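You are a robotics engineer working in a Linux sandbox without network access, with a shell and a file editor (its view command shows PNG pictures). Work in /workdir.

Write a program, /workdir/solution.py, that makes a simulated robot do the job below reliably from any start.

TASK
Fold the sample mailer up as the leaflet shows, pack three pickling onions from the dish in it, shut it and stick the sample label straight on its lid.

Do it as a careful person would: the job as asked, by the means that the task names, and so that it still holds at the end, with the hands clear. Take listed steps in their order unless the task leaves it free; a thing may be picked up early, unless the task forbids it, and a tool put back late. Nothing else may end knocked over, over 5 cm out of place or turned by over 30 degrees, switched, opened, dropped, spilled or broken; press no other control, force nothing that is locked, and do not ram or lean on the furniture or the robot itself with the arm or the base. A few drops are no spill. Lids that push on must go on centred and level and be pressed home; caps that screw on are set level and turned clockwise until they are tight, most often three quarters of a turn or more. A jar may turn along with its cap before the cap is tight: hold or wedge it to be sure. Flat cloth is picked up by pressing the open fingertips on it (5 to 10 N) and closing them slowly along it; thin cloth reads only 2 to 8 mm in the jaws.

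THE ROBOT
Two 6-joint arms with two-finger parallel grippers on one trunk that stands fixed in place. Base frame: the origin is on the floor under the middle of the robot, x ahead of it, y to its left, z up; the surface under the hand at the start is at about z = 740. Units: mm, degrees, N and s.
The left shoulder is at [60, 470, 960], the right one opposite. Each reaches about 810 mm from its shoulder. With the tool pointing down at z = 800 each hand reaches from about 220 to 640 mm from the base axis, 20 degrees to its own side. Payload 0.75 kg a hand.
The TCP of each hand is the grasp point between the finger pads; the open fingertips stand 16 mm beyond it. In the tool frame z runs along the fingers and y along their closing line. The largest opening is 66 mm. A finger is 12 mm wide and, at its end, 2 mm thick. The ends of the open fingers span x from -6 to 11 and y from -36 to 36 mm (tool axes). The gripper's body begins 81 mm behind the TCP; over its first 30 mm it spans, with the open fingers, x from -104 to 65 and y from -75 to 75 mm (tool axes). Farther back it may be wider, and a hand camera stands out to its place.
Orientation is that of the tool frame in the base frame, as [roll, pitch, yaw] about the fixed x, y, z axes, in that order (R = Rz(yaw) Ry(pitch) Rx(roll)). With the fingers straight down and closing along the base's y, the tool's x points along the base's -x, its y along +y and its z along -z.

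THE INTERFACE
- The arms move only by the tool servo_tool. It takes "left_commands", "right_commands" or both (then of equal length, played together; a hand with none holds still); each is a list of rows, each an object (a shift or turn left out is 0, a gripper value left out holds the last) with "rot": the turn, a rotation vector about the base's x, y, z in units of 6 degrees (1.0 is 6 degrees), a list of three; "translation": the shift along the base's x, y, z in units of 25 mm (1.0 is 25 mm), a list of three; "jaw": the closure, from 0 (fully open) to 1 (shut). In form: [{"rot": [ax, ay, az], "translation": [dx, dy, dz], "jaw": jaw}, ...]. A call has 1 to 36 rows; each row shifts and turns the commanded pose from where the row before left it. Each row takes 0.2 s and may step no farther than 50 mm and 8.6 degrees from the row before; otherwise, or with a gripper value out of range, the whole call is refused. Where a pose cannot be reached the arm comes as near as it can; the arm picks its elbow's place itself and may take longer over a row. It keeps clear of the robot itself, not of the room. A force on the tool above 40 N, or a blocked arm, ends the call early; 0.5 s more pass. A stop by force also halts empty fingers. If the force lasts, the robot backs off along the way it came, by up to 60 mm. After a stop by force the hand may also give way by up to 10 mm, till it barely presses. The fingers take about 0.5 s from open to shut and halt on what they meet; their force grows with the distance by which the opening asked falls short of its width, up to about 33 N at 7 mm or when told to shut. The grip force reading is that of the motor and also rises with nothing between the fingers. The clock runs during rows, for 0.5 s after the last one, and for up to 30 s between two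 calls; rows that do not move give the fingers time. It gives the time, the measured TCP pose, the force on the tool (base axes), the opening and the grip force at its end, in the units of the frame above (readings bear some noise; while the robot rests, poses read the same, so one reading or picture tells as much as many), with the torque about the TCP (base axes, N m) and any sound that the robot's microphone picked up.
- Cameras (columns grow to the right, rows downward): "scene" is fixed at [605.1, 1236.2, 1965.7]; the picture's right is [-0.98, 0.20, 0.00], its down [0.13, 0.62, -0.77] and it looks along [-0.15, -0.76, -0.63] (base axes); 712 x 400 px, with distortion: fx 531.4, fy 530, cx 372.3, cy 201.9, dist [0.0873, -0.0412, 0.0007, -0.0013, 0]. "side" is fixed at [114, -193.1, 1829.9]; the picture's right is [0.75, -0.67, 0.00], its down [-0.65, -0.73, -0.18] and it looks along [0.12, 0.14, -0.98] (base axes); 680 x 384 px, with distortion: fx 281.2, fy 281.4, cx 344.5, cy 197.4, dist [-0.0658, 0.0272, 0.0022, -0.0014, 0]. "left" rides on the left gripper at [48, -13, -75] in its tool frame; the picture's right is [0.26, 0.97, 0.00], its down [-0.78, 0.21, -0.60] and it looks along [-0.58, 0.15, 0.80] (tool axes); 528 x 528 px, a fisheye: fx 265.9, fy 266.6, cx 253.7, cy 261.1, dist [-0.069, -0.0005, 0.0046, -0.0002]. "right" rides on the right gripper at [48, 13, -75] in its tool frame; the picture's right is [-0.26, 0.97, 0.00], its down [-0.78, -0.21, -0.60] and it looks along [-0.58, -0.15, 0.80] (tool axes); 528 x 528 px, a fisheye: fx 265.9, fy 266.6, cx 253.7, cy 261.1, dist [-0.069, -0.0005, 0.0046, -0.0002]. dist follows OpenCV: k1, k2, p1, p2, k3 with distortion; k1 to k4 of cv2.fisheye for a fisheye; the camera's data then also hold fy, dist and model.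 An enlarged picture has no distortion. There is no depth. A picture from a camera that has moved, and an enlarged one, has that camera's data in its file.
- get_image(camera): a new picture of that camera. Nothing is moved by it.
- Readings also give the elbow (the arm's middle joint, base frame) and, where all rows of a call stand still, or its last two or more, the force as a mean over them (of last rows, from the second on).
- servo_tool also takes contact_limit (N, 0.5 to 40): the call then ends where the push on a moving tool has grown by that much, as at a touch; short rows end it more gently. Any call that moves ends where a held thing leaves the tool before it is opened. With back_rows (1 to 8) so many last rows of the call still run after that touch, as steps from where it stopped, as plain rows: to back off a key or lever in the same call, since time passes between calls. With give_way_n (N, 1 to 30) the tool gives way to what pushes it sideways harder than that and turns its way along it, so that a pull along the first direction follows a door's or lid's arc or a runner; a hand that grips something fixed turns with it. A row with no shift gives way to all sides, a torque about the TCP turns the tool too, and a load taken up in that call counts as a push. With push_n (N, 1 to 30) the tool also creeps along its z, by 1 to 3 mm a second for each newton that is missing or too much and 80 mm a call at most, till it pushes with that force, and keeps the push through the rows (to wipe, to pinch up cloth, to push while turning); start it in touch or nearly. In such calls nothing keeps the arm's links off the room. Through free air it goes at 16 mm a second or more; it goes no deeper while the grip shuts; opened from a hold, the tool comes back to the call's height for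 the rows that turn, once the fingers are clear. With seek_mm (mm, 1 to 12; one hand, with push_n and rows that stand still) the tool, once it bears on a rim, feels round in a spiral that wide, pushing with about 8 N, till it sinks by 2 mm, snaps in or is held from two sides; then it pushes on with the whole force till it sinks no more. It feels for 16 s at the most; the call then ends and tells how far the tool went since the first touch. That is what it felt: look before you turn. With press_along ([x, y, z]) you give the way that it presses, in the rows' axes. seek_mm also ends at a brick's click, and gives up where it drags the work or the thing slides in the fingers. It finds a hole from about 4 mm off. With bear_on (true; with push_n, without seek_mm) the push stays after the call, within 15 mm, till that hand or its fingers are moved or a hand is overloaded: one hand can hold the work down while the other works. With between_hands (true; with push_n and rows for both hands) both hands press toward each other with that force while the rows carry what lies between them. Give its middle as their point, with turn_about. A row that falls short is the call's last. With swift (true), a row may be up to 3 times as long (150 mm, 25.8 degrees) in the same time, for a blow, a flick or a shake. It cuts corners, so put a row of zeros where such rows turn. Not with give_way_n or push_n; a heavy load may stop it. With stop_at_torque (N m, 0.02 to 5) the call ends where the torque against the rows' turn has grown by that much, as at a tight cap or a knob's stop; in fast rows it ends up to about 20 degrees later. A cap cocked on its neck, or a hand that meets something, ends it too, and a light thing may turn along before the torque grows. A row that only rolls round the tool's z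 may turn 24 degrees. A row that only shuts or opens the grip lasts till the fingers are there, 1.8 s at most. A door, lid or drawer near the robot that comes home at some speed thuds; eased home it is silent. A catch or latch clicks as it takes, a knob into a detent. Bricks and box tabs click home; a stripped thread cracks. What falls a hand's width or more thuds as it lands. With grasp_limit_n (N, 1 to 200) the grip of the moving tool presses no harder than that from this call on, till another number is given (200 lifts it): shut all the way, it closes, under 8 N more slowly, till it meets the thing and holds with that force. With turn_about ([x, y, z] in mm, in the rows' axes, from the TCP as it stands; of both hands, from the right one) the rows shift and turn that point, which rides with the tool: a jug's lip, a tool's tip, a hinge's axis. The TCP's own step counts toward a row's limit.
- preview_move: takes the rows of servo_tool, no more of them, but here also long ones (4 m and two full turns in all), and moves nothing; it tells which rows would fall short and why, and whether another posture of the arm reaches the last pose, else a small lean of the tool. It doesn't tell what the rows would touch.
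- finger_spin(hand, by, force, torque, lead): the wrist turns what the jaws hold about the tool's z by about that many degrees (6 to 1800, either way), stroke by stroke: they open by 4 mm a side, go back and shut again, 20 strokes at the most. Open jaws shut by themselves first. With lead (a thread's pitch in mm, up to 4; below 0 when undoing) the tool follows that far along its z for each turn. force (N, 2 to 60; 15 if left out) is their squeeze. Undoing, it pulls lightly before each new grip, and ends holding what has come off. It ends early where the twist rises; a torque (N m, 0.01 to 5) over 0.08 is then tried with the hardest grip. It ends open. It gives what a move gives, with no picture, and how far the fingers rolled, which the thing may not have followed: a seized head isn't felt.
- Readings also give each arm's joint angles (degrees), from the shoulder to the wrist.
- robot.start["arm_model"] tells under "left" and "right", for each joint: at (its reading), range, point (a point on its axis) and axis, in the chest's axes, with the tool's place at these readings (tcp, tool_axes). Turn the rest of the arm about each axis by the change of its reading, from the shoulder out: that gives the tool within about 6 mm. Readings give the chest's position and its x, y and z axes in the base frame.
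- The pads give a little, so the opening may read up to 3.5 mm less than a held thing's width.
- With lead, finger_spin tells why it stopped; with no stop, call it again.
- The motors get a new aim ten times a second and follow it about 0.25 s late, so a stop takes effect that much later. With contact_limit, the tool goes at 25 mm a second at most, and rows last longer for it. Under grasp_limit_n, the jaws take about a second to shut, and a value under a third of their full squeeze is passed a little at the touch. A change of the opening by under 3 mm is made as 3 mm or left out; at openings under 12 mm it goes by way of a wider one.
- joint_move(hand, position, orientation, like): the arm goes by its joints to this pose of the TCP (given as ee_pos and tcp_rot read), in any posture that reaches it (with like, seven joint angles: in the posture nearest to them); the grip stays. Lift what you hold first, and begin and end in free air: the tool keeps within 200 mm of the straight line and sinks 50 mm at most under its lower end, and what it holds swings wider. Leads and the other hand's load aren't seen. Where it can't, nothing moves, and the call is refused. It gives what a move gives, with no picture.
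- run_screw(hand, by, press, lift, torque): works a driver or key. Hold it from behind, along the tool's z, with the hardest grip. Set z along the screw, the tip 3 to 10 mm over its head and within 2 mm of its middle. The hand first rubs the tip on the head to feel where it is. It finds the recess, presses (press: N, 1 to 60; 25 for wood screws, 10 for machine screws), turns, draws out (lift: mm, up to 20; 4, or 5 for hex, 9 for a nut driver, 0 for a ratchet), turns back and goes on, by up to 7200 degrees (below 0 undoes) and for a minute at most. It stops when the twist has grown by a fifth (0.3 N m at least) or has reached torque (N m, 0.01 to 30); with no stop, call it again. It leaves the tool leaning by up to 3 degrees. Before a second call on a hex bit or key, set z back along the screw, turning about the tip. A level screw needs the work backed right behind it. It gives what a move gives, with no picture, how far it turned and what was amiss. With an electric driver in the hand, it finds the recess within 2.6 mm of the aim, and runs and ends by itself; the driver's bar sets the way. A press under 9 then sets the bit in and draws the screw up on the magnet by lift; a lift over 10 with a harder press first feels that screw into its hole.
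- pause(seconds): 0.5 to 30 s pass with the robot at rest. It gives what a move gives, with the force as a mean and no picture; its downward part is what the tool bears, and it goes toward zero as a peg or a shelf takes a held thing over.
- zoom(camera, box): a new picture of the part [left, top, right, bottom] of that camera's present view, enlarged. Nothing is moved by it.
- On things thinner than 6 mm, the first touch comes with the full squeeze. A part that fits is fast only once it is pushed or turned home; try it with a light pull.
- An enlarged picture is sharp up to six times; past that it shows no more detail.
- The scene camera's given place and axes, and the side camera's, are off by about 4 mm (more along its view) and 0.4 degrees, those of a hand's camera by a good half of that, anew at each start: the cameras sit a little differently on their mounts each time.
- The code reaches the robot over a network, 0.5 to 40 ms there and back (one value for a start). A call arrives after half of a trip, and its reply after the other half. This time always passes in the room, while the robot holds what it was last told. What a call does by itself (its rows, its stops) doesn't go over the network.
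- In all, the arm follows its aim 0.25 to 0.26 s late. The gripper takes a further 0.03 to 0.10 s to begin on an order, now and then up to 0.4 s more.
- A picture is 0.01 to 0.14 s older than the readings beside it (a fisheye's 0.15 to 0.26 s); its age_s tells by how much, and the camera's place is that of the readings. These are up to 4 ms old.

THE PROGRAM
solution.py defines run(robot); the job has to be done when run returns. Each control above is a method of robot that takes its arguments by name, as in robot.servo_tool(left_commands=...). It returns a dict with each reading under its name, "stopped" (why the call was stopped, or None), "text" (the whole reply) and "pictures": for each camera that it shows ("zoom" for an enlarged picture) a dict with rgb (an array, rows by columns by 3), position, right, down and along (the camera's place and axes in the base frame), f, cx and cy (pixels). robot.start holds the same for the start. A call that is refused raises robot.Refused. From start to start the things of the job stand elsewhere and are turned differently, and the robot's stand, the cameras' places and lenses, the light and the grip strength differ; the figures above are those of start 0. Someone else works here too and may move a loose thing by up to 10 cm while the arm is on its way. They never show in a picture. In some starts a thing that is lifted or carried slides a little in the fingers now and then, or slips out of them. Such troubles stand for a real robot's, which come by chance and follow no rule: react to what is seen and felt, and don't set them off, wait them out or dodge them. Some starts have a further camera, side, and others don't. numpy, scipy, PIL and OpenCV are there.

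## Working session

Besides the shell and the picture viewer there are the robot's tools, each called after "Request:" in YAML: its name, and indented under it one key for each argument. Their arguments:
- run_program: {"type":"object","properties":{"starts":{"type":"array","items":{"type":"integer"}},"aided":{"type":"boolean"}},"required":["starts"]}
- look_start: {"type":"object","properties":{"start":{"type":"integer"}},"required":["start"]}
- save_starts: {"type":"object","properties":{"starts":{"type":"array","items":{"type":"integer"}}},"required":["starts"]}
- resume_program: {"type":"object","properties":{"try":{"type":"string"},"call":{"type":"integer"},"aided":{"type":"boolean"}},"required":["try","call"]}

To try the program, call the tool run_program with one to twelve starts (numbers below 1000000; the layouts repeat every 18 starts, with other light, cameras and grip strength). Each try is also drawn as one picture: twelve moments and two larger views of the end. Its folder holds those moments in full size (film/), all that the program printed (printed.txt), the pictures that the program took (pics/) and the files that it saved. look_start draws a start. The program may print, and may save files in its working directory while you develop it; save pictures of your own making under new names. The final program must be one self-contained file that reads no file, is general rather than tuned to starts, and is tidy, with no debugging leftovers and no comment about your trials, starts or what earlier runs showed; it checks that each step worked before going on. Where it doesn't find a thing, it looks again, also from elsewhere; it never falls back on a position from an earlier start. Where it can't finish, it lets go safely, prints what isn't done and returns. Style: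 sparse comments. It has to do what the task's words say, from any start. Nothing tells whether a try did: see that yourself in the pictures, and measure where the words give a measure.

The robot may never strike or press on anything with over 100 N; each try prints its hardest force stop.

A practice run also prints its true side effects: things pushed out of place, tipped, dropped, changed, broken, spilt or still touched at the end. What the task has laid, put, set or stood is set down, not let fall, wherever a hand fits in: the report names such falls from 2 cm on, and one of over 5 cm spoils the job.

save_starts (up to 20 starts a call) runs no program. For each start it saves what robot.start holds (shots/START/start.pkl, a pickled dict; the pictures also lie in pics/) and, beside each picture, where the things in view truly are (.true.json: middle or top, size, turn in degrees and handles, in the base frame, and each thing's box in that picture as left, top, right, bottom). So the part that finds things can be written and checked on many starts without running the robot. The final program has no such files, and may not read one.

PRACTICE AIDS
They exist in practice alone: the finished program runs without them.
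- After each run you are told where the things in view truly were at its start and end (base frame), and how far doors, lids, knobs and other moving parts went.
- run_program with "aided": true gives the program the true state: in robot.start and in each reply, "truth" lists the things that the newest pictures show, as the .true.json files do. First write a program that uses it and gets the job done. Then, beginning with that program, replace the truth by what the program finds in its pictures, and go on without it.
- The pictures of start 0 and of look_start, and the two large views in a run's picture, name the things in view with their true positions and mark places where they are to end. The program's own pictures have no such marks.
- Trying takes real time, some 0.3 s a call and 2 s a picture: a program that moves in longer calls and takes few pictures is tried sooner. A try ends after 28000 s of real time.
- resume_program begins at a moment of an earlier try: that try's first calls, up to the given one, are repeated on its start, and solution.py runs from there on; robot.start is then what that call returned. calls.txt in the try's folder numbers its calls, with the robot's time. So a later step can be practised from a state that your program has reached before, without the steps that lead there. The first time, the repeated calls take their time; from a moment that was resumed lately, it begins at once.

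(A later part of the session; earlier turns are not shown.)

```bash
cd /workdir; awk '/take_label|place_label/{f=1} f' runs/133_start121/log.txt | cut -c1-220 | head -120
```

```text
== 17 place_label
saved s17 t 1402.3
bring shut [380. -34. -90.] [ 8. 10.  4.]
look69 confirm [400 -34 -90] err [-1.2  2.   0.4] sup 242 wingR=90/96
   touch right [ 4.9  1.8  0.1 -1.3 -1.6] xy [-3.8 -0.3] [ 1.2 -0.3  5.3]
   touch left [ 6.2  1.4 -1.1 -1.4 -1.8] xy [0.1 0.8] [-2.2  2.2  8.1]
   touch press 9 [(array([ 3.9,  4.3, 13.1]), np.float64(0.7)), (array([-0.9,  1.3, 14. ]), np.float64(0.6))]
look70 bring [372 -34 -90] err [-2.1  1.8  1.2] sup 595 wingR=90/96
bring shut [380. -34. -90.] [ 8. 10.  4.]
label [ 254.1 -447.3   -4.2] 1.0
label [ 254.6 -446.6   -3.3] 0.9
stance 2 -0.5
SHORT right hand out of reach, approached as far as the arm can row 1 (row 1: the arm would meet the robot's body; short by 7.0 mm and 1.0 degrees)
KEYS {'right hand out of reach, approached as far as the arm can': "row 1 (row 1: the arm would meet the robot's body; short by 7.0 mm and 1.0 degrees)"}
SHORT right hand out of reach, approached as far as the arm can row 1 (row 1: the arm would meet the robot's body; short by 6.0 mm and 0.0 degrees)
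   touch right [32.6 32.5] xy [-10.   -0.9] [ 1.8 -0.7  2.3]
   touch press 3 [(array([ 0.2,  0.3, -5.6]), np.float64(-30.5))]
  label curl [ 0.1 -0.5  1.6] 66.0 [(array([-0.6,  0.6,  0. ]), -91, 0, [814.0, 816.0])] 
  label shut [-3.3 -0.4 -1.5] 0.0 [(array([-0.6,  0.6,  0. ]), -91, 0, [814.0, 816.0])] 
  label off [-0.6 -0.5  1.7] 0.0 [(array([-0.6,  0.6,  0. ]), -91, 0, [814.0, 816.0])] 
look71 lay_label [373 -34 -90] err [-1.4  1.5  1.1] sup 401 wingR=90/96
  label lay [ 3.2 -3.3 -0.9] 0.0 [(array([ 411.2, -119.6,   75. ]), -4, 0, [814.0, 816.0])] 
   touch left [8.4 4.7 4.8] xy [ 2.2 -1.8] [-5.6  5.6  7.7]
   touch press 6 [(array([ 2.2, -2.5, 12.2]), np.float64(0.4))]
  label pulled [ 1.8 -2.4 -0.3] 20.2 [(array([ 411.2, -119.6,   75. ]), -4, 0, [814.0, 816.0])] 
look72 place_label [371 -34 -90] err [-2.7  2.1  1.3] sup 627 wingR=90/96
on lid [42.2 -6.4  0. ] 0.1
look73 attempt [372 -34 -90] err [-2.4  1.9  1.2] sup 615 wingR=90/96
== 18 place_label
saved s18 t 1514.7
bring shut [380. -34. -90.] [ 8. 10.  4.]
label [ 254.6 -447.3   -4. ] 0.9
label [ 254.1 -446.6   -3.6] 1.0
stance 6 -1.1
TROUBLE a hand felt no surface under it place_label>take_label>land>touch
look74 withdraw [372 -34 -90] err [-2.3  2.2  1.1] sup 497
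look75 attempt [372 -34 -90] err [-2.3  2.1  1.1] sup 638 wingR=90/96
== 19 place_label
saved s19 t 1552.8
bring shut [380. -34. -90.] [ 8. 10.  4.]
label [ 254.3 -447.7   -4. ] 0.9
label [ 254.4 -446.7   -3.7] 0.9
stance 16 -2.8
   touch right [5.7 5.5] xy [ 1.5 -1.3] [0.3 0.4 4.3]
   touch press 3 [(array([ 2.4,  0.5, -5.7]), np.float64(-0.5))]
  label curl [ 0.7 -1.   2.8] 66.0 [(array([-0.4,  0.7,  0. ]), -90, 0, [814.0, 816.0])] 
  label shut [-0.9 -1.4 -1.9] 0.0 [(array([-0.4,  0.7,  0. ]), -90, 0, [814.0, 816.0])] 
  label off [ 0.7 -0.8  1.9] 0.0 [(array([-0.4,  0.7,  0. ]), -90, 0, [814.0, 816.0])] 
look76 lay_label [373 -34 -90] err [-0.8  1.6  1.2] sup 420 wingR=90/96
  label lay [2.2 1.3 0.7] 0.0 [(array([ 411.2, -120.6,   75. ]), -4, 0, [814.0, 816.0])] 
   touch left [8.1 4.8 4.8] xy [ 0.6 -2.1] [-7.   6.7  7.5]
   touch press 6 [(array([ 5.5, -5.1,  9.5]), np.float64(0.6))]
  label pulled [4.7 0.2 1. ] 20.0 [(array([ 411.2, -120.6,   75. ]), -4, 0, [814.0, 816.0])] 
look77 place_label [372 -34 -90] err [-2.3  2.   1.2] sup 598 wingR=90/96
on lid [42.2 -7.   0. ] 0.1
look78 attempt [372 -34 -90] err [-2.3  1.9  1.2] sup 624 wingR=90/96
== 20 place_label
saved s20 t 1632.5
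bring shut [380. -34. -90.] [ 8. 10.  4.]
label [ 254.1 -447.7   -4. ] 0.9
label [ 255.3 -447.    -3.9] 1.0
stance 16 -2.8
   touch right [ 6.8  1.5 -0.2 -0.9 -0.9] xy [ 0.8 -1. ] [0.5 0.9 3.9]
   touch press 3 [(array([ 0.9, -1.4, -5.5]), np.float64(-0.1))]
  label curl [-0.1 -0.   0.5] 65.9 [(array([-1.4,  0.9,  0. ]), -90, 0, [814.0, 816.0])] 
  label shut [-0.7 -1.1 -0.9] 0.0 [(array([-1.4,  0.9,  0. ]), -90, 0, [814.0, 816.0])] 
  label off [ 0.6 -0.   1.2] 0.0 [(array([-1.4,  0.9,  0. ]), -90, 0, [814.0, 816.0])] 
look79 lay_label [373 -35 -90] err [-1.2  1.5  1.1] sup 400 wingR=90/96
  label lay [-0.4 -0.9  0.5] 0.0 [(array([ 411.2, -119.6,   75. ]), -4, 0, [814.0, 816.0])] 
   touch left [6.3 4.8 4.8] xy [-0.5 -1.3] [-7.3  6.8  6. ]
   touch press 6 [(array([ 3.5, -3.9, 11.2]), np.float64(0.4))]
  label pulled [2.9 1.1 0.6] 20.0 [(array([ 411.2, -119.6,   75. ]), -4, 0, [814.0, 816.0])] 
look80 place_label [371 -34 -90] err [-2.6  2.1  1.2] sup 621 wingR=90/96
on lid [41.6 -6.4  0. ] 0.1
look81 attempt [372 -34 -90] err [-2.3  2.1  1.2] sup 627 wingR=90/96
GAVE UP it did not hold stick>attempt
look82 withdraw [372 -34 -90] err [-2.4  1.8  1.1] sup 644 wingR=90/96
TIMES 1960 cpu 97 {'servo_tool': (982, 1536), 'get_image': (260, 198), 'zoom': (168, 103), 'pause': (7, 11), 'preview_move': (12, 1)}
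END t 1725.5
  label end [ 0.8 -0.8  1.8] 16.0 [(array([ 411.5, -118.7,   75. ]), -4, 0, [814.0, 816.0])] 
{'at': (374.0, -36.0, 741.0, -91.0, 0), 'tilt': 0, 'innerR': 86.2, 'topR': 93.2, 'outerR': 89.6, 'frontearR': 89.5, 'backearR': 89.5, 'innerL': 92.3, 'topL': 87.1, 'wingR': 95.8, 'outerL': 89.6, 'front': 89.2, 'backearL'
```

```bash
cd /workdir; cat src/a_head.py src/e_arm.py src/f_rig.py
```

```text
"""Fold the sample mailer, pack three onions in it, shut it and label it."""
import re
from contextlib import suppress
from functools import partial

import cv2
import numpy as np
from scipy import ndimage
from scipy.optimize import least_squares
from scipy.sparse.csgraph import dijkstra
from scipy.spatial.transform import Rotation, Slerp

TABLE = 740.0
X, Y, Z = np.eye(3)


class Failed(Exception):
    pass


class OutOfReach(Failed):
    pass


class Moved(Failed):
    pass


def vec(*a):
    return np.array(a, float)


def unit(v):
    v = np.asarray(v, float)
    return v / np.linalg.norm(v)


def turn(axis, degrees):
    return Rotation.from_rotvec(unit(axis) * np.radians(degrees)).as_matrix()


def rotvec(R):
    return np.degrees(Rotation.from_matrix(R).as_rotvec())


def from_rotvec(v):
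    return Rotation.from_rotvec(np.radians(v)).as_matrix()


def pose(R=np.eye(3), p=(0, 0, 0)):
    T = np.eye(4)
    T[:3, :3], T[:3, 3] = R, p
    return T


def apply(T, P):
    return np.asarray(P, float) @ T[:3, :3].T + T[:3, 3]


def inv(T):
    return pose(T[:3, :3].T, -T[:3, :3].T @ T[:3, 3])


def wrap(a):
    return (a + 180) % 360 - 180


def sin(a):
    return np.sin(np.radians(a))


def cos(a):
    return np.cos(np.radians(a))


def aim(z, x):
    """Tool axes with the fingers along z and the camera's side toward x."""
    z = unit(z)
    x = unit(x - np.dot(x, z) * z)
    return np.column_stack([x, np.cross(z, x), z])


JOINTS = (0, 1, 3, 4, 5, 6)
STIFFNESS = vec(1.3, 4.0, 4.5, 0.7, 2.6, 0.15)  # N m a degree


class FixedCamera:
    """A room camera's error of place and aim."""

    def __init__(self):
        self.errors, self.white = np.zeros(6), None
        self.spread = np.diag(np.repeat([5.0, 0.4], 3) ** 2)

    def state(self):
        return None

    def camera(self, given, state):
        T = shifted(given, self.errors)
        return T, T[:3, 3], np.eye(6)


class Hand:
    """One arm: its readings, its last command, and the model of where it truly is."""

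    def __init__(self, name, start):
        self.name, self.side = name, 1 if name == "left" else -1
        model = start["arm_model"][name]
        chest = vec(*start["chest position"])
        self.at = np.array(model["at"])[list(JOINTS)]
        self.range = np.array(model["range"])[list(JOINTS)]
        self.points = np.array(model["point"])[list(JOINTS)] + chest
        self.axes = np.array([unit(model["axis"][j]) for j in JOINTS])
        axes = Rotation.from_matrix(np.array(model["tool_axes"]).T).as_matrix()
        self.home = pose(axes, model["tcp"] + chest)
        self.update(start)
        self.jaw = 0.0
        # A joint rests short of its command: by its play in the way it last went, and by its sag.
        self.lag = vec(0.18, 0.7, 0.4, 0.16, 0.18, 0.12, 0.66, 0.53, 0.38, 0.38, 0.2, 0.7, 0.4)
        self.lag_spread = np.diag(np.r_[np.zeros(6), 0.03 + 0.12 * self.lag] ** 2)
        self.restart()
        # Joint offsets, then the shift and turn of the camera on its mount.
        self.errors, self.white = np.zeros(12), None
        self.spread = np.diag(vec(0.6, 0.8, 0.8, 2.5, 2.5, 3.5, 2.5, 2.5, 2.5, 0.25, 0.25, 0.25) ** 2)
        self.local = np.zeros(6)

    def update(self, reply):
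        n = self.name
        R = Rotation.from_euler("xyz", reply[n + "_tcp_rot"], degrees=True).as_matrix()
        self.read = pose(R, reply[n + "_ee_pos"])
        self.q = np.array(reply[n + "_joint angles"], float)[list(JOINTS)]
        self.force = vec(*reply[n + "_ft_force"])
        self.width = reply[n + "_gripper_width"]

    def restart(self):
        """At the start and after a stop, the command is the one that keeps the arm where it is."""
        self.goal, self.bend, self.lean, self.push = self.q.copy(), np.zeros(6), np.zeros(6), np.zeros(3)
        self.command = self.chain(self.q + self.lag_terms(self.q) @ self.lag)[0]
        self.lag_spread[:6, :6] += np.diag([2, 2, 3, 0.8, 0.5, 0.2]) ** 2

    def step(self, q, jaw, push):
        """The servo row that brings the arm to these joint angles, pushing with that force."""
        bend = self.deflection(q, push)
        self.lean = np.clip(self.lean + (q + bend - self.goal - self.bend) / 0.15, -1, 1)
        self.goal, self.bend, self.jaw, self.push = q, bend, jaw, push
        d = difference(self.chain(q + bend + self.lag_terms(q) @ self.lag)[0], self.command)
        d /= max(1, np.linalg.norm(d[:3]) / 49, np.linalg.norm(d[3:]) / 8.5)
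        self.command = shifted(self.command, d)
        return {"translation": (d[:3] / 25).tolist(), "rot": (d[3:] / 6).tolist(), "jaw": float(jaw)}

    def lag_terms(self, q):
        T, axes, points = self.chain(q)
        weight = T[:3, 3] - 120 * T[:3, 2]
        levers = ((1, (weight - points[1]) / 400), (2, (weight - points[2]) / 300),
                  (1, (points[2] - points[1]) / 300), (3, T[:3, 2]), (4, T[:3, 2]))
        A = np.hstack([np.diag(self.lean), np.zeros((6, 7))])
        for k, (j, lever) in enumerate(levers):
            A[j, 6 + k] = axes[j] @ np.cross(lever, Z)
        for j in (1, 2):
            A[j, 10 + j] = self.lean[j] * (abs(A[j, 5 + j]) - 1)
        return A

    def learn_lag(self, drift):
        """Refines the lag, and where the command really lies, from a hand at rest in free air."""
        J, P = self.jacobian(self.q)[1], self.lag_spread
        P[:3, :3] += np.eye(3) * drift ** 2
        H = np.hstack([-np.eye(6), J @ self.lag_terms(self.q)])
        H[3:, 3:6] = -self.read[:3, :3]
        noise = J @ np.diag((0.25 + self.lag[:6] * (1 - np.abs(self.lean))) ** 2) @ J.T + 0.01 * np.eye(6)
        gain = P @ H.T @ np.linalg.inv(H @ P @ H.T + noise)
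        step = gain @ (difference(self.command, self.read) - H[:, 6:] @ self.lag)
        self.lag_spread = P - gain @ H @ P
        self.lag = self.lag + step[6:]
        self.command = shifted(self.command, np.r_[step[:3], self.read[:3, :3] @ step[3:6]])

    def chain(self, q):
        """Tool pose, and each joint's axis and point, at these joint angles."""
        T, axes, points = np.eye(4), [], []
        turns = Rotation.from_rotvec(self.axes * np.radians(q - self.at)[:, None]).as_matrix()
        for R, a, p in zip(turns, self.axes, self.points):
            axes.append(T[:3, :3] @ a)
            points.append(apply(T, p))
            T = T @ pose(R, p - R @ p)
        return T @ self.home, np.array(axes), np.array(points)

    def jacobian(self, q):
        T, axes, points = self.chain(q)
        return T, np.vstack([np.radians(np.cross(axes, T[:3, 3] - points)).T, axes.T])

    def state(self):
        return self.q.copy(), self.read.copy()

    def corrected(self, q, read):
        return self.chain(q + self.errors[:6])[0] @ inv(self.chain(q)[0]) @ read

    def camera(self, given, state):
        """True camera pose, the TCP, and how both change with each calibration error."""
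        tool = self.corrected(*state)
        T = tool @ shifted(np.eye(4), self.errors[6:]) @ inv(state[1]) @ given
        J = self.jacobian(state[0] + self.errors[:6])[1]
        return T, tool[:3, 3], np.hstack([J, np.kron(np.eye(2), tool[:3, :3])])

    @property
    def T(self):
        """Where the tool truly is."""
        return shifted(self.corrected(self.q, self.read), self.local)

    @property
    def aimed(self):
        """Where the tool is meant to be."""
        return shifted(self.chain(self.goal + self.errors[:6])[0], self.local)

    def deflection(self, q, force):
        return np.degrees(self.jacobian(q)[1][:3].T @ force) / 1000 / STIFFNESS

    def solve(self, target, q, offset=0.0):
        """Joint angles near q that give this pose, and by how much they miss it."""
        scale = vec(1, 1, 1, 3, 3, 3)
        for _ in range(30):
            T, J = self.jacobian(q)
            e = difference(target, T) * scale
            if np.abs(e).max() < 0.05:
                break
            J = J * scale[:, None]
            step = np.linalg.solve(J.T @ J + 0.01 * np.eye(6), J.T @ e)
            q = np.clip(q + step / max(1, np.abs(step).max() / 15), *(self.range.T + [[3], [-3]] + offset))
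        return q, np.abs(e).max()

    def posture(self, target):
        """Joint angles for a pose, with the elbow up and the wrist bent down."""
        for roll in (0, 110, -110):
            q, miss = self.solve(shifted(target, -self.local), vec(40, 20, 80, 0, 70, roll), self.errors[:6])
            if miss < 1.5 and q[4] > 0:
                return q - self.errors[:6]
        raise OutOfReach(f"the {self.name} hand can't reach {np.round(target[:3, 3])}")

    def rows_between(self, a, b):
        poses = [self.chain(q)[0] for q in np.linspace(a, b, 7)]
        d = np.array([difference(A, B) for A, B in zip(poses, poses[1:])]) * 6
        return int(max(*np.linalg.norm(d[:, :3], axis=1) / 32, *np.linalg.norm(d[:, 3:], axis=1) / 7.5)) + 1

    def route(self, end, jaw, things):
        """Postures by way of which the gripper gets to `end` well clear of these points."""
        def room(q):
            return clearance(self.chain(q + self.errors[:6])[0], min(jaw, self.jaw), things)

        nodes = [self.goal, end]
        stops = [self.posture(pose(aim(-Z, -X), vec(1, self.side, 1) * at))[:3]
                 for at in ((330, 260, 900), (290, 150, 900), (330, 330, 980), (300, 60, 960), (420, 300, 900))]
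        for q in nodes[:2]:
            T = self.chain(q)[0]
            aside = [self.solve(shifted(T, d), q) for d in (45 * Z, 100 * Z, -60 * T[:3, 2], 70 * self.side * Y)]
            nodes += [p for p, miss in aside if miss < 1.5] + [np.r_[stop, q[3:]] for stop in stops]
        need = [min(25, room(q) - 2) for q in nodes[:2]] + [25] * len(nodes)
        cost = np.array([[3 + np.abs((a - b) * (1, 1, 1, 0.5, 0.5, 0.5)).max() for b in nodes] for a in nodes])
        checked = set()
        while True:
            towards, path = dijkstra(cost, indices=1, return_predecessors=True)[1], [0]
            while path[-1] != 1:
                path.append(towards[path[-1]])
            legs = {(min(leg), max(leg)) for leg in zip(path, path[1:])} - checked
            if not legs:
                return [nodes[k] for k in path[1:]]
            for i, j in legs:
                least = min(room(q) for q in np.linspace(nodes[i], nodes[j], 2 * self.rows_between(nodes[i], nodes[j]) + 1))
                cost[i, j] = cost[j, i] = cost[i, j] + 3 * max(0, min(need[i], need[j]) - least) ** 2 + 1e4 * (least <= 0)
            checked |= legs


def hull(jaw):
    """The gripper as boxes in its tool frame: rail, camera, motor, wrist and three parts of the fingers."""
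    half = 33 * (1 - jaw)
    return np.array([[(-25, -77, -112), (25, 77, -82)], [(40, -25, -100), (65, 25, -75)],
                     [(-104, -27, -150), (-30, 27, -105)], [(-35, -35, -235), (35, 35, -112)],
                     [(-27, -half - 38, -82), (31, half + 38, -45)], [(-20, -half - 25, -45), (24, half + 25, -15)],
                     [(-12, -half - 13, -15), (16, half + 13, 16)]], float)


def box_points(low, high, step=22):
    axes = [np.linspace(a, b, int((b - a) / step) + 2) for a, b in zip(low, high)]
    grid = np.stack(np.meshgrid(*axes), -1).reshape(-1, 3)
    return grid[np.any((grid == low) | (grid == high), 1)]


def clearance(T, jaw, points):
    """How near a gripper at this pose comes to the points or the table."""
    boxes = hull(jaw)
    q = apply(inv(T), points[np.linalg.norm(points - apply(T, -100 * Z), axis=1) < 200])[:, None]
    gaps = np.linalg.norm(np.maximum(np.maximum(boxes[:, 0] - q, q - boxes[:, 1]), 0), axis=2)
    return min(gaps.min(initial=50), T[2, 3] + (boxes * T[2, :3]).min(1).sum(1).min() - TABLE)


def difference(A, B):
    return np.r_[A[:3, 3] - B[:3, 3], rotvec(A[:3, :3] @ B[:3, :3].T)]


def shifted(T, d):
    d = np.asarray(d, float)
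    R = T[:3, :3] if len(d) == 3 else from_rotvec(d[3:]) @ T[:3, :3]
    return pose(R, T[:3, 3] + d[:3])


def between(A, B, t):
    return shifted(A, difference(B, A) * t)


class Rig:
    """Both arms and the cameras; poses given to it are true ones in the base frame."""

    def __init__(self, robot):
        self.robot = robot
        self.left, self.right = Hand("left", robot.start), Hand("right", robot.start)
        self.hands = (self.left, self.right)
        self.fixed = {n: View(p) for n, p in robot.start["pictures"].items() if n not in ("left", "right")}
        self.sources = {"left": self.left, "right": self.right, **{name: FixedCamera() for name in self.fixed}}
        self.reply, self.clicks = robot.start, 0

    def take(self, reply):
        self.reply = reply
        heard(reply)
        self.clicks += str(reply.get("heard")).count("click")
        for hand in self.hands:
            hand.update(reply)
        return reply

    def wait(self, seconds=0.5):
        self.take(self.robot.pause(seconds=seconds))

    def shot(self, camera, box=None):
        if box is None:
            picture = seen(self.robot.get_image(camera=camera))["pictures"][camera]
        else:
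            picture = seen(self.robot.zoom(camera=camera, box=[int(b) for b in box]))["pictures"]["zoom"]
        source = self.sources[camera]
        return Shot(picture, source, (0.8, 0.2) if source in self.hands else (0.3, 0.02))

    def close_ups(self, points, margin):
        """What each room camera shows of these points and that many mm around them."""
        shots = []
        for name, view in self.fixed.items():
            uv, size = view.project(points), view.rgb.shape[1::-1]
            pad = margin * view.f[0] / np.linalg.norm(points.mean(0) - view.T[:3, 3])
            low, high = np.clip([uv.min(0) - pad, uv.max(0) + pad], 0, size)
            if min(high - low) > 20:
                shots.append(self.shot(name, [*low, *high]))
        return shots

    def reaches(self, hand, T):
        """Whether the arm can go to a pose nearby without meeting the robot's body."""
        d = difference(T, hand.T)
        row = {"translation": (d[:3] / 25).tolist(), "rot": (d[3:] / 6).tolist()}
        return "fall short" not in self.robot.preview_move(**{hand.name + "_commands": [row]})["text"]

    def plan(self, paths, speed, spin):
        """Joint angles, jaw values and pushes, row by row, for paths played in step."""
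        rows = {hand: [] for hand in paths}
        q = {h: h.goal + h.errors[:6] for h in paths}
        here = {h: (h.aimed, h.jaw, h.push) for h in paths}
        for k in range(max(len(path) for path in paths.values())):
            goal = {}
            for hand, path in paths.items():
                step = path[min(k, len(path) - 1)]
                step = step if isinstance(step, tuple) else (step,)
                goal[hand] = [old if new is None else new for new, old in zip(step + (None, None), here[hand])]
            count = 1
            for hand in paths:
                d = difference(goal[hand][0], here[hand][0])
                count = max(count, np.linalg.norm(d[:3]) / speed, np.linalg.norm(d[3:]) / spin,
                            np.linalg.norm(goal[hand][2] - here[hand][2]) / 4)
            count = int(np.ceil(count - 1e-3))
            for hand in paths:
                (A, _, a), (B, jaw, b) = here[hand], goal[hand]
                for t in np.arange(1, count + 1) / count:
                    target = shifted(between(A, B, t), -hand.local)
                    q[hand], miss = hand.solve(target, q[hand], hand.errors[:6])
                    if miss > 1.5:
                        raise OutOfReach(f"the {hand.name} hand can't reach {np.round(target[:3, 3])} ({np.round(q[hand])})")
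                    rows[hand].append((q[hand] - hand.errors[:6], jaw, a + (b - a) * t))
            here = goal
        return rows

    def play(self, rows, **options):
        while count := min(36, len(next(iter(rows.values())))):
            commands = {hand.name + "_commands": [hand.step(*row) for row in path[:count]] for hand, path in rows.items()}
            stopped = self.take(self.robot.servo_tool(**commands, **options))["stopped"]
            if stopped:
                log("STOP", stopped[:70])
                rows = {h: rows.get(h) or [(h.goal, h.jaw, h.push)] * len(next(iter(rows.values()))) for h in self.hands}
                for hand in self.hands:
                    hand.restart()
                row = re.search(r"row (\d+).*held thing", stopped)
                if not row:
                    return stopped
                count = int(row[1]) - 1 if int(row[1]) > 1 else 0
            rows = {hand: path[count:] for hand, path in rows.items()}
        return None

    def move(self, paths, speed=30, spin=7, **options):
        """paths: hand -> poses, or (pose, jaw, push) with None for no change. Tells why it was stopped, if it was."""
        holders = {h: h.push for h in self.hands if h not in paths and h.push.any()}
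        stopped = self.play(self.plan(paths, speed, spin), **options)
        if stopped and holders:
            self.play(self.plan({h: [(h.aimed, None, 0.7 * push)] for h, push in holders.items()}, speed, spin))
        return stopped

    def swing(self, hand, postures, jaw):
        """Takes a hand through these joint angles, so that the wrist rolls the way it can."""
        rows = [(q, jaw, np.zeros(3)) for a, b in zip([hand.goal] + postures, postures)
                for q in np.linspace(a, b, hand.rows_between(a, b) + 1)[1:]]
        if stopped := self.play({hand: rows}):
            raise Failed(f"a hand met something on its way: {stopped}")

    def fly(self, paths, speed=30, spin=7, within=None):
        """A move through free air; with a tolerance, the hands are then trimmed to it."""
        rows = self.plan(paths, speed, spin)
        stopped = self.play({hand: path + path[-1:] for hand, path in rows.items()})
        for attempt in range(5):
            if stopped:
                raise Failed(f"a hand met something on its way: {stopped}")
            for hand in rows:
                hand.learn_lag(0.2 if attempt == 0 else 1.0)
            rows = {h: [(h.goal, h.jaw, h.push)] * 2 for h in rows
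                    if within and attempt < 4 and np.linalg.norm(difference(h.aimed, h.T)[:3]) > within}
            if not rows:
                return
            for hand in rows:
                off = hand.goal - hand.q
                hand.lean = np.where(np.abs(off) > 0.12, np.sign(off), hand.lean)
            stopped = self.play(rows)
```

```bash
cd /workdir; cat src/g_job.py; cat exp/dev.py exp/e41.py exp/e42.py
```

```text
BOUNDS = np.vstack([box_points((110, -560, 805), (175, 560, 850)), box_points((620, -200, 740), (640, 200, 950))])

# For each stage: the mailer's x, the y within the arms' reach, and the room (from v, to v, width) to its left and right.
ROOM = {
    "back": (295, (-65, 55), [(-65, 65, 242)], [(-65, 65, 250), (100, 300, 305)]),
    "front": (380, (-65, 50), [(-65, 65, 242)], [(-160, -40, 297), (-50, 150, 280)]),
    "earsL": (380, (-70, 50), [(-150, 100, 250)], [(-65, 65, 245)]),
    "earsR": (380, (-65, 50), [(-65, 65, 242)], [(-120, 100, 292)]),
    "sideL": (380, (-70, 35), [(-65, 65, 260)], [(-65, 65, 245)]),
    "sideR": (385, (0, 90), [(-65, 65, 160)], [(-65, 65, 330)]),
    "box": (372, (-42, -26), [], []),
    "shut": (380, (-44, -24), [], []),
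}


def lean(degrees, heading=0.0):
    """The way from the fingertips to the wrist: tilted from upright toward u, turned by heading toward v."""
    return vec(sin(degrees) * cos(heading), sin(degrees) * sin(heading), cos(degrees))


def facing(degrees, heading, roll):
    """The camera's side of a leaning hand: toward the robot at no heading and roll, upward at a roll of 90."""
    level = vec(sin(heading), -cos(heading), 0)
    return level * cos(roll) + np.cross(level, lean(degrees, heading)) * sin(roll)


class Bench:
    """Moves given in the mailer's frame. side is 1 for the right hand and -1 for the left, which mirrors u."""

    def __init__(self, rig, mailer):
        self.rig, self.mailer, self.around, self.slack, self.fast = rig, mailer, {}, 1.0, set()

    def hand(self, side):
        return self.rig.right if side > 0 else self.rig.left

    def along(self, side, v):
        return self.mailer.T[:3, :3] @ (vec(side, 1, 1) * v)

    def tool(self, side, at, back, camera=-Y, finger=None, gap=66.0):
        """Tool pose with the shut fingertips at a point, or the tip of the finger that lies toward `finger`."""
        R = aim(-self.along(side, back), self.along(side, camera))
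        tip = vec(2, 0, 16)
        if finger is not None:
            tip[1] = np.sign(R[:, 1] @ self.along(side, finger)) * (gap / 2 + 0.5)
        return pose(R, apply(self.mailer.T, vec(side, 1, 1) * at) - R @ tip)

    def above(self, T, height):
        return shifted(T, (0, 0, max(0.0, TABLE + height - T[2, 3])))

    def rise(self, hands, height):
        paths = {h: [(self.above(h.aimed, height), None, np.zeros(3))] for h in hands if h.aimed[2, 3] < TABLE + height - 2}
        if paths:
            self.rig.fly(paths)

    def things(self, hand):
        """Points on all that a hand has to keep clear of."""
        frames, other = self.mailer.frames(), self.hand(hand.side)
        card = [apply(F, np.vstack([P, EDGE_AT[EDGE_PANEL == k][::2]])) for k, (F, P) in enumerate(zip(frames, PANEL_GRID))]
        gripper = [apply(other.T, box_points(*box)) for box in hull(other.jaw)]
        return np.vstack(card + gripper + [BOUNDS] + list(self.around.values()))

    def cross(self, hand, T, jaw):
        self.rig.swing(hand, hand.route(hand.posture(T), jaw, self.things(hand)), jaw)

    def park(self, *sides, height=100):
        """Takes hands to their own sides of the mailer, from where their cameras see it."""
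        self.rise([self.hand(side) for side in sides], height)
        for side in sides:
            mirror = vec(1, -side, 1)
            at = vec(np.clip(self.mailer.place[0] + 20, 385, 420), np.clip(220 - side * self.mailer.place[1], 140, 300), TABLE + 154)
            self.cross(self.hand(side), pose(aim(-lean(50, 90) * mirror, facing(50, 90, 115) * mirror), at * mirror), self.hand(side).jaw)

    def travel(self, goals, height=60, within=1.5):
        """Each hand rises, crosses over at that height or more, and comes down to its (pose, jaw)."""
        self.rise(goals, height)
        for hand, (T, jaw) in goals.items():
            self.cross(hand, self.above(T, height), jaw)
        self.rig.fly({h: [T] for h, (T, _) in goals.items()}, within=within)

    def go(self, side, T, jaw, height=60):
        self.travel({self.hand(side): (T, jaw)}, height)

    def work(self, paths, **options):
        """A move against the card that must not jam."""
        if stopped := self.rig.move(paths, **options):
            raise Failed(f"a hand jammed on the card: {stopped}")

    def expect(self, **angles):
        self.mailer.angles.update(angles)

    def fasten(self, *names):
        """These creases are now held square, and need not be looked for any more."""
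        self.expect(**dict.fromkeys(names, 89.5))
        self.fast.update(names)

    def angle(self, *names):
        return min(self.mailer.angles[name] for name in names)

    def views(self):
        rig, frames = self.rig, self.mailer.frames()
        points = np.vstack([apply(F, P[::4]) for F, P in zip(frames, PANEL_GRID) if len(P)])
        return rig.close_ups(points, 70) + [rig.shot(hand.name) for hand in rig.hands]

    def look(self, **ranges):
        """Finds the mailer anew, with the named creases anywhere in their ranges. Tells how far it has moved."""
        before, shots = self.mailer, self.views()
        ranges = {name: ends for name, ends in ranges.items() if name not in self.fast}
        free = {name: 3.0 for name, angle in before.angles.items() if abs(angle) > 0.5 and name not in self.fast}
        free.update({name: 8.0 for name in ranges})

        def fitted(guess):
            for shot in shots:
                shot.place()
            return fit(guess, shots, (8, 8, 4), free, (16, 9, 5, 3, 3))

        found = fitted(before)
        elsewhere = search(before, shots, 120, np.arange(-30, 31, 10))
        if np.abs((elsewhere.place - found.place) * (1, 1, 3)).max() > 14:
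            found = max([(agreement(m, shots), k, m) for k, m in enumerate(fitted(g) for g in (elsewhere, before))])[2]
        for name, (low, high) in ranges.items():
            guesses = [Mailer(*found.place, {**found.angles, name: a}) for a in np.arange(low, high + 1, 7.0)]
            guess = max(guesses + [found], key=lambda m: agreement(m, shots, 4) + 8 * (m is found))
            if abs(guess.angles[name] - found.angles[name]) > 7:
                found = fitted(guess)
        self.mailer = found
        looked(self, shots, ranges)
        return np.abs((found.place - before.place) * (1, 1, 2)).max()

    def confirm(self):
        """A last look before a hand takes hold of the loose mailer."""
        if self.look() > 12:
            raise Moved("the mailer has been moved")

    def touch(self, goals, force, gap=6):
        """Lowers each hand from over its pose till it presses on what lies there. Tells how much higher that is."""
        rig = self.rig
        rig.move({h: [shifted(T, (0, 0, gap))] * 2 for h, T in goals.items()}, speed=6)
        heights = {h: [h.T[2, 3] - T[2, 3]] for h, T in goals.items()}
        for h in goals:
            h.command = shifted(h.command, (0, 0, np.clip(heights[h][0] - gap, -6, 3)))
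        moving = list(goals)
        for height in [*np.arange(gap - 4.5, 2, -4), *np.arange(1.5, -14, -2)]:
            rig.move({h: [shifted(goals[h], (0, 0, height))] for h in moving}, speed=4)
            for h in moving:
                heights[h].append(h.T[2, 3] - goals[h][2, 3])
            moving = [h for h in moving if heights[h][-1] < height + 2.6 or heights[h][-2] > heights[h][-1] + 0.7]
            if not moving:
                break
        else:
            raise Failed("a hand felt no surface under it")
        for h, T in goals.items():
            log("   touch", h.name, np.array(heights[h]), "xy", (h.T - T)[:2, 3], h.force)
        sunk = self.press({h: shifted(T, (0, 0, heights[h][-1])) for h, T in goals.items()}, force)
        return [heights[h][-1] - sunk[h] for h in goals]

    def press(self, goals, force):
        """Pushes down with that force, short of the robot's force stop, following what gives. Tells how far it gave."""
        sunk, pressing, push = dict.fromkeys(goals, 0.0), list(goals), min(force, 10)
        for _ in range(8):
            self.rig.move({h: [(shifted(goals[h], -sunk[h] * Z), None, -push * Z)] for h in pressing})
            gave = {h: goals[h][2, 3] - sunk[h] - h.T[2, 3] for h in pressing}
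            log("   touch press", push, [(h.force, round(gave[h], 1)) for h in pressing])
            pressing = [h for h in pressing if (push < force or gave[h] > 1.5) and np.linalg.norm(h.force) < 24]
            if not pressing:
                break
            for h in pressing:
                sunk[h] += max(gave[h] - 0.8, 0)
            push = min(force, push + 4)
        return sunk

    def land(self, goals, force, gap=6):
        """A touch at table level, which also corrects the hands' height."""
        for hand, height in zip(goals, self.touch(goals, force, gap)):
            hand.local[2] -= height

    def hold(self, side, at, back, camera=-Y, height=60, force=18, gap=6):
        """Presses the card on the table with one hand's shut fingertips."""
        hand, T = self.hand(side), self.tool(side, vec(*at, CARD + 1), back, camera)
        self.go(side, shifted(T, (0, 0, gap + 16)), 1, height)
        if gap < 10:
            self.confirm()
        self.land({hand: T}, force, gap)

    def lift_off(self, *sides):
        hands = [self.hand(side) for side in sides]
        self.rig.move({h: [(shifted(h.aimed, (0, 0, 15)), None, np.zeros(3))] for h in hands}, speed=8)

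    def drag(self, place, point):
        """Slides the card to a place under both hands' fingertips."""
        def tools():
            R = self.mailer.T[:3, :3].T
            return {self.hand(s): self.tool(s, vec(*point), R @ lean(25, -90 * s) * (s, 1, 1), R @ -X * (s, 1, 1)) for s in (1, -1)}

        self.travel({h: (shifted(T, (0, 0, 22)), 1) for h, T in tools().items()})
        self.confirm()
        self.land(tools(), 9)
        first, paths = self.mailer.place, {h: [] for h in self.rig.hands}
        last = tools()
        for t in np.linspace(0.2, 1, 5):
            self.mailer.place = first + (place - first) * t * 1.2
            for h, T in tools().items():
                paths[h].append((T, None, -9 * Z + 3 * unit(T[:3, 3] - last[h][:3, 3] + 1e-6)))
            last = tools()
        self.mailer.place = place
        self.rig.move(paths, speed=16, spin=5)
        self.lift_off(1, -1)

    def lane(self, stage):
        """The place for a stage between the dish and the feeder, and how far off it the mailer may be."""
        x, reach, left, right = ROOM[stage]

        def free(name, side, bands):
            P = self.around[name]
            return min([(side * P[(P[:, 0] > x + a) & (P[:, 0] < x + b), 1]).min(initial=900) - width for a, b, width in bands], default=900)

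        low, high = np.clip([-free("feeder", -1, right), free("dish", 1, left)], *reach)
        y = (low + high) / 2 if low < high else 0.75 * low + 0.25 * high
        return vec(x, y, -90), vec(8, max(5, (high - low) / 2), 4)

    def bring(self, stage, slack=1):
        """Slides the mailer to where there is room for a stage."""
        for tried in range(6):
            place, within = self.lane(stage)
            log("bring", stage, place, within)
            if np.all(np.abs(self.mailer.place - place) <= within * (slack * self.slack + 0.2 * tried)):
                return
            if self.angle("lid") > 80:
                self.drag(place, (60, 0, 68))
            elif self.clicked:
                side = 1 if 1 in self.clicked and self.mailer.place[1] < -45 else -1
                self.carry(side, place)
                self.let_go(side)
            else:
                self.drag(place, (112, 88, 4) if self.angle("back") < 10 else (150, -5, 4))
            self.park(1, -1, height=70)
            self.look()
        raise Failed("the mailer won't slide to where it can be worked on")

    def scoop(self, side, hinge, out, length, angle, force, camera=-Y, height=60):
        """Bends a flat flap up: one fingertip bears on its edge and carries it by friction. Tells if it held."""
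        rig, hand, out = self.rig, self.hand(side), vec(*out, 0)
        back = out * sin(8) + Z * cos(8)

        def at(r, a, rise=0.0):
            return self.tool(side, vec(*hinge, 0.3 + rise) + r * (out * cos(a) + Z * sin(a)), back, camera, out)

        def push(a):
            return self.along(side, -0.85 * force * (out * cos(a) + Z * sin(a)))

        self.go(side, at(length + 5, 0, 22), 0, height)
        self.land({hand: at(length + 5, 0)}, 4)
        rig.move({hand: [(at(length, 0), None, push(0) - 4 * Z)]}, speed=3)
        where(self,hand,'edge',at(length,0))
        rig.move({hand: [(hand.aimed, 1, push(0) - down * Z) for down in np.repeat((3, 2, 1, 0), 3)]}, grasp_limit_n=force)
        where(self,hand,'seat',at(length,0))
        rig.move({hand: [(at(length, a), None, push(a)) for a in (6, 12, 18, 24, 30)]}, speed=3)
        lifted = hand.width
        rig.wait(1.2)
        held = hand.width > max(30, lifted - 7)
        where(self,hand,'top %d %s'%(lifted,held),at(length,30))
        angle = angle if held else 30
        if angle > 30:
            rig.move({hand: [(at(length, a), None, 0.55 * push(a)) for a in np.linspace(30, angle, 5)]}, speed=3, grasp_limit_n=0.55 * force)
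            where(self,hand,'top')
        rig.move({hand: [(at(length + 6, angle), 0, np.zeros(3)), at(length + 16, angle)]}, speed=4, grasp_limit_n=200)
        return held


def calibrate(rig):
    """Finds the flat blank and, by viewing it from many sides, the errors of the arms and the cameras."""
    def stand(at, z=-Z, x=-X):
        rig.fly({h: [pose(aim(vec(1, h.side, 1) * z, vec(1, h.side, 1) * x), vec(1, h.side, 1) * at)] for h in rig.hands})
        return [rig.shot(h.name) for h in rig.hands]

    def overview():
        return rig.close_ups(np.mgrid[150:601:450, -300:301:600, TABLE:TABLE + 1].reshape(3, -1).T, 0)

    wide = stand((330, 350, 960)) + [rig.shot(name) for name in rig.fixed]
    for shot in wide:
        shot.source.white = shot.table_colour()
    after = overview()
    for _ in range(3):
        shots = list(before := after)
        for at, z, x in (((330, 130, 900), (0, 0, -1), (-1, 0, 0)), ((330, 130, 860), (0, -0.2, -1), (0, 1, 0)),
                         ((330, 130, 840), (0, -0.6, -1), (1, 0.8, 0)), ((330, 130, 860), (0, -0.2, -1), (0, 1, 0)),
                         ((300, 130, 860), (-0.3, -0.5, -1), (-1, 0, 0)), ((300, 130, 860), (0.4, 0, -1), (-1, -1, 0))):
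            shots += stand(at, z, x)
        stand((330, 350, 960))
        after = overview()
        changed = sum(np.sum((a.card > 0.8) & (b.clear > 0.8)) for a, b in zip(before, after)) / sum(a.card.sum() for a in before)
        log("changed %.4f" % changed)
        if changed < 0.01:
            break
    mailer = search(Mailer(300, 0, -90), shots, 180, np.arange(-180, 180, 10))
    spreads = {source: source.spread for source in rig.sources.values()}
    for reaches in ((40, 30, 20, 10, 5, 3), (6, 3, 3)):
        for source, spread in spreads.items():
            source.spread = spread
        for shot in shots:
            shot.place()
        mailer = fit(mailer, shots, (15, 15, 6), reaches=reaches, learn=True)
    log('calib', mailer.place, mailer.support, mailer.cost, FRESH.get('at'), rig.left.errors, rig.right.errors)
    if mailer.support < 300:
        raise Failed("the flat mailer is not to be seen")
    return mailer

import pickle, os
LOG = None
def log(*a):
    global LOG
    if LOG is None:
        LOG = open('log.txt', 'w')
    print(*[np.round(x,1) if isinstance(x,(float,np.floating)) else x for x in a], file=LOG, flush=True)
np.set_printoptions(precision=1, suppress=True, linewidth=200)
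TRUE_NAMES = {'front wall':'front','back wall':'back','lid':'lid','tuck flap':'tuck'}
for _s,_S in (('left','L'),('right','R')):
    for _a,_b in (('outer wall','outer'),('wall top','top'),('inner wall','inner'),('front ear','frontear'),('back ear','backear'),('lid wing','wing')):
        TRUE_NAMES[_s+' '+_a]=_b+_S
def truth(reply):
    out={}
    for t in reply.get('truth',[]):
        if t['name']=='sample mailer': out['at']=(*t['centre'],t['yaw'],t['tilt']);out['tilt']=t['tilt']
        elif 'now' in t: out[TRUE_NAMES[t['name'][14:]]]=t['now']
    return out
def snap(g,tag,P=None,size=260,cams=('scene',),say=False):
    from PIL import Image
    out={}
    for cam in cams:
        if cam in ('left','right'):
            r=g.robot.get_image(camera=cam);im=r['pictures'][cam]['rgb']
        else:
            v=View(g.views[cam]);c=v.project(P);s=size*v.f[0]/np.linalg.norm(P-v.T[:3,3])
            h,w=v.rgb.shape[:2]
            box=[max(0,c[0]-s*.7),max(0,c[1]-s*.5),min(w,c[0]+s*.7),min(h,c[1]+s*.5)]
            r=g.robot.zoom(camera=cam,box=[int(b) for b in box]);im=r['pictures']['zoom']['rgb']
        im=np.ascontiguousarray(im);cv2.putText(im,tag,(5,18),0,.6,(255,255,0),1,cv2.LINE_AA)
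        snap.n=getattr(snap,'n',0)+1
        os.makedirs('snap',exist_ok=True);Image.fromarray(im).save(f'snap/{snap.n:03d}_{tag}_{cam}.png')
        out.update(truth(r))
    if say: log('  ',tag,out)
    return out
def save(g,M,name):
    r=g.robot;g.robot=None
    def flat(o): return {k:v for k,v in o.__dict__.items()}
    pickle.dump(dict(views=g.views,M=flat(M),src={k:flat(v) for k,v in g.sources.items()}),open(name+'.pkl','wb'))
    g.robot=r;log('saved',name,'t',g.reply['time'])
def restore(robot,path):
    d=pickle.load(open(path,'rb'))
    g=Rig.__new__(Rig);g.robot=robot;g.clicks=0;g.views=d['views'];g.sources={}
    for k,v in d['src'].items():
        c=Hand if k in('left','right') else FixedCamera
        o=c.__new__(c);o.__dict__.update(v);g.sources[k]=o
    g.left,g.right=g.sources['left'],g.sources['right'];g.hands=(g.left,g.right)
    M=Mailer(0,0,0);M.__dict__.update(d['M']);M.angles.setdefault('tilt',0.0);g.fixed={n:View(p) for n,p in g.views.items() if n not in('left','right')}
    g.wait()
    return g,M
TIP=vec(2,0,17)
def tipat(M,p,z,x,tip=TIP):
    R=aim(vec(*z),vec(*x));return M.T@pose(R,vec(*p)-R@tip)
def tip(M,h,tip=TIP): return apply(inv(M.T)@h.T,tip)
def mf(M,h): return M.T[:3,:3].T@h.force
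def follow(g,M,T0):
    """dev: shift M by the true change of place since T0 (truth 'at')"""
    a=truth(g.reply).get('at')
    if a is None: return T0
    M.place=M.place+vec(a[0]-T0[0],a[1]-T0[1],a[3]-T0[3]);return a
BODY={'rail':((-25,-77,-112),(25,77,-82)),'cam':((40,-32,-100),(65,32,-75)),'lump':((-104,-27,-150),(-30,27,-105)),'wrist':((-35,-35,-235),(35,35,-112))}
def _pts(lo,hi):
    g=np.stack(np.meshgrid(*[np.linspace(a,b,max(2,int((b-a)/12)+1)) for a,b in zip(lo,hi)],indexing='ij'),-1).reshape(-1,3)
    return g[np.any((g==lo)|(g==hi),1)]
BPTS=np.vstack([_pts(*b) for b in BODY.values()])
def bdist(T,P):
    q=apply(inv(T),P);best=(1e9,'',0)
    for n,(lo,hi) in BODY.items():
        d=np.maximum(lo-q,q-hi);d=np.linalg.norm(np.maximum(d,0),axis=1)+np.minimum(d.max(1),0)
        if d.min()<best[0]: best=(d.min(),n,d.argmin())
    return best
def near_things(b,limit=12):
    g=b.rig;out=[];M=b.mailer.copy();M.angles.update({k:v for k,v in getattr(b,'seen',{}).items() if k!='at'})
    F=M.frames()[EDGE_PANEL];E=np.einsum('kij,kj->ki',F[:,:3,:3],EDGE_AT)+F[:,:3,3]
    for h in g.hands:
        P=apply(h.T,BPTS);n=h.name[0]
        d=np.maximum(P[:,0]-175,np.maximum(P[:,2]-850,805-P[:,2])).min()
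        if d<limit: out.append(f'{n}:platform {d:.0f}')
        if P[:,2].min()-TABLE<limit: out.append(f'{n}:table {P[:,2].min()-TABLE:.0f}')
        d,part,k=bdist(h.T,E)
        if d<limit: out.append(f'{n}:{part}-{list(PANELS)[EDGE_PANEL[k]]} {d:.0f}')
    d=bdist(g.left.T,apply(g.right.T,BPTS))
    if d[0]<40: out.append(f'hands {d[0]:.0f}')
    return ' '.join(out)
def rep(b,tag,*names,pic=None,cams=('scene',),size=330):
    """dev: log truth; pic -> snapshot"""
    if not hasattr(b,'seen'): b.seen={}
    b.seen.update(truth(b.rig.reply))
    if 'side' in b.rig.views and names and getattr(b,'fresh',0): b.seen.update(truth(b.rig.robot.get_image(camera='side')))
    if pic is not None: b.seen.update(snap(b.rig,tag,apply(b.mailer.T,pic),size,cams))
    log(tag,' '.join(f'{n[:1] if len(n)<7 else n}{b.seen.get(n,np.nan):.0f}' for n in names),'at',[int(a) for a in b.seen.get('at',[])[:4] if not 700<a<800],near_things(b))
def sync(b):
    """dev: place the model by the truth"""
    for c in ('scene','side'):
        if c in b.rig.views: b.seen.update(truth(b.rig.robot.get_image(camera=c)))
    a=b.seen['at'];b.mailer.place=vec(a[0],a[1],a[3])+b.bias
    b.mailer.angles.update({k:v for k,v in b.seen.items() if k!='at'})
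def load(robot,path,cls):
    g,M=restore(robot,path);b=cls(g,M);b.seen={}
    d=pickle.load(open(path,'rb'))
    b.bias=d.get('bias',0);b.__dict__.update(d.get('extra',{}))
    begin(b)
    if not b.around: b.around={'dish':box_points((250,250,740),(450,300,786)),'feeder':box_points((290,-500,740),(420,-395,816)),'leaflet':box_points((620,-150,740),(660,150,950))}
    return b
def keep(b,name):
    save(b.rig,b.mailer,name);d=pickle.load(open(name+'.pkl','rb'));d['bias']=0
    d['extra']={k:v for k,v in b.__dict__.items() if k not in('rig','mailer','seen','bias')};pickle.dump(d,open(name+'.pkl','wb'))
def where(b,h,tag,T=None,pic=None):
    T=h.aimed if T is None else T
    t=truth(b.rig.reply);at=t.pop('at',[])
    log('   ',tag,'err',b.mailer.T[:3,:3].T@(h.T-T)[:3,3],'w',h.width,'g',b.rig.reply.get(h.name+'_grasp_force'),[int(a) for a in at],' '.join(f'{k}={v:.0f}' for k,v in t.items() if abs(v)>1.5 and k[:3] in('inn','top','out','win')))
    if getattr(b,'pics',0): snap(b.rig,tag,h.T[:3,3],90,b.pics)
def ears(b):
    r=b.rig.robot.get_image(camera='side' if 'side' in b.rig.views else 'scene')
    log('   ears',{t['name'][14:-4]:(t['centre'][2]-740,t['now']) for t in r['truth'] if t['name'].endswith(' ear')})
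def close_up(b,cam,P,half,tag):
    from PIL import Image
    g=b.rig;s=g.shot(cam);P=apply(b.mailer.T,P);c=s.project(P);r=half*s.f[0]/np.linalg.norm(P-s.T[:3,3])
    rr=g.robot.zoom(camera=cam,box=[int(max(0,c[0]-r)),int(max(0,c[1]-r)),int(min(527,c[0]+r)),int(min(527,c[1]+r))]);im=np.ascontiguousarray(rr['pictures']['zoom']['rgb'])
    cv2.putText(im,tag,(5,18),0,.6,(255,255,0),1,cv2.LINE_AA);snap.n=getattr(snap,'n',0)+1
    os.makedirs('snap',exist_ok=True);Image.fromarray(im).save(f'snap/{snap.n:03d}_{tag}_{cam}.png')
def sounds(g): return [l for l in g.reply['text'].split('\n') if 'sound' in l.lower() or 'click' in l]
def heard(r):
    if r.get('heard'): log('HEARD',r['heard'])
    for k,v in r.items():
        if 'short' in k or 'reach' in k or 'note' in k: log('SHORT',k,str(v)[:200])
    heard.keys=getattr(heard,'keys',set());new=set(r)-heard.keys
    if new and heard.keys: log('KEYS',{k:str(r[k])[:150] for k in new})
    heard.keys|=set(r)

FRESH={}
def seen(r):
    FRESH.update(truth(r));return r
def looked(b,shots,names):
    M=b.mailer;t=dict(FRESH);FRESH.clear();a=t.get('at');looked.n=getattr(looked,'n',0)+1
    if not hasattr(b,'seen'): b.seen={}
    b.seen.update(t)
    import traceback;st=[f.name for f in traceback.extract_stack() if f.filename.endswith('solution.py')]
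    off=[f'{k}={M.angles[k]:.0f}/{t.get(k,np.nan):.0f}'+(f'~{M.doubt[k]:.0f}' if k in names else '') for k in M.angles if k in names or abs(M.angles[k]-t.get(k,M.angles[k]))>5]
    log(f'look{looked.n}',st[-3],M.place.round().astype(int),'err',M.place-vec(a[0],a[1],a[3]) if a else '?','sup %.0f'%M.support,*off)
    os.makedirs('looks',exist_ok=True)
    pickle.dump(dict(M=M.__dict__,t=t,shots=[{k:(cv2.imencode('.png',v)[1] if k=='rgb' else v) for k,v in s.__dict__.items() if k in('rgb','T','f','c','k','fisheye','start','pivot','basis','sigma','error','given','state')}|{'src':[n for n,v in b.rig.sources.items() if v is s.source][0]} for s in shots],src={k:v.__dict__ for k,v in b.rig.sources.items()}),open(f'looks/{looked.n}.pkl','wb'))
def trace():
    import traceback,sys
    return '>'.join(f.name for f in traceback.extract_tb(sys.exc_info()[2])[1:])
TIMES={}
class Timed:
    def __init__(s,r): s.r=r;s.start=r.start;s.Refused=r.Refused
    def __getattr__(s,n):
        import time
        def f(**k):
            t=time.time();out=getattr(s.r,n)(**k);e=TIMES.setdefault(n,[0,0]);e[0]+=1;e[1]+=time.time()-t;return out
        return f
def begin(b):
    import time
    b.rig.views=getattr(b.rig,'views',None) or b.rig.robot.start['pictures'];b.seen={};b.rig.robot=Timed(b.rig.robot);begin.t=time.time()
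def times():
    import time
    log('TIMES %.0f cpu %.0f'%(time.time()-begin.t,time.process_time()),{k:(n,round(t)) for k,(n,t) in TIMES.items()})
def mark(b,step):
    name=getattr(step,'__name__',None) or step.func.__name__+suffix(step.args[0])
    b.n=getattr(b,'n',0)+1;log('==',b.n,name);keep(b,'s%d'%b.n)
def finish(b):
    times();log('END t',b.rig.reply['time']);label_state(b,'end',b.mailer.T)
    log(b.seen);snap(b.rig,'end',apply(b.mailer.T,(0,0,50)),300,tuple(b.rig.fixed))
def label_state(b,tag,F):
    h=b.rig.right
    t=[t for c in ('right','left','scene') for t in b.rig.robot.get_image(camera=c).get('truth',[]) if t['name']=='sample label'][:1]
    log('  label',tag,F[:3,:3].T@(h.T-h.aimed)[:3,3],h.width,[(apply(inv(F),k['centre']),round(wrap(k['yaw']-np.degrees(np.arctan2(F[1,0],F[0,0])))),k['tilt'],k['foot_top_z']) for k in t],near_things(b))
_run=run
def run(robot):
    if robot.start['time']<1: return _run(robot)
    import glob
    t=robot.start['time']
    for p in glob.glob('/workdir/runs/1[12-9]*/s*.pkl'):
        log0=open(os.path.dirname(p)+'/log.txt').read()
        if 'saved %s t %s\n'%(os.path.basename(p)[:-4],round(t,1)) in log0 and np.abs(pickle.load(open(p,'rb'))['src']['left']['read'][:3,3]-robot.start['left_ee_pos']).max()<1: break
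    else: raise Exception('no pkl for %s'%t)
    job=load(robot,p,Job);log(p)
    try: experiment(job)
    except Failed as e: log('GAVE UP',e,trace())
    finish(job)
def experiment(job):
    job.close();job.stick();job.withdraw()
def run(robot):
    rig=Rig(robot);job=Job(rig,None);begin(job)
    job.mailer=calibrate(rig);hand=rig.right
    old=rig.move
    def move(paths,**k):
        if k.get('speed')==6.5:
            L=label_frame(vec(326,-441,24))
            for i in (4,6,7,8,9,10,12):
                old({hand:paths[hand][move.i:i]},**k);move.i=i
                label_state(job,'row%d'%i,L);log(hand.force,(hand.goal-hand.q).round(1),rig.reply['right_grasp_force'])
                snap(rig,'r%d'%i,hand.T[:3,3]-12*Z,60,('scene',))
        else: return old(paths,**k)
    move.i=0;rig.move=move
    job.take_label()
    times()
```

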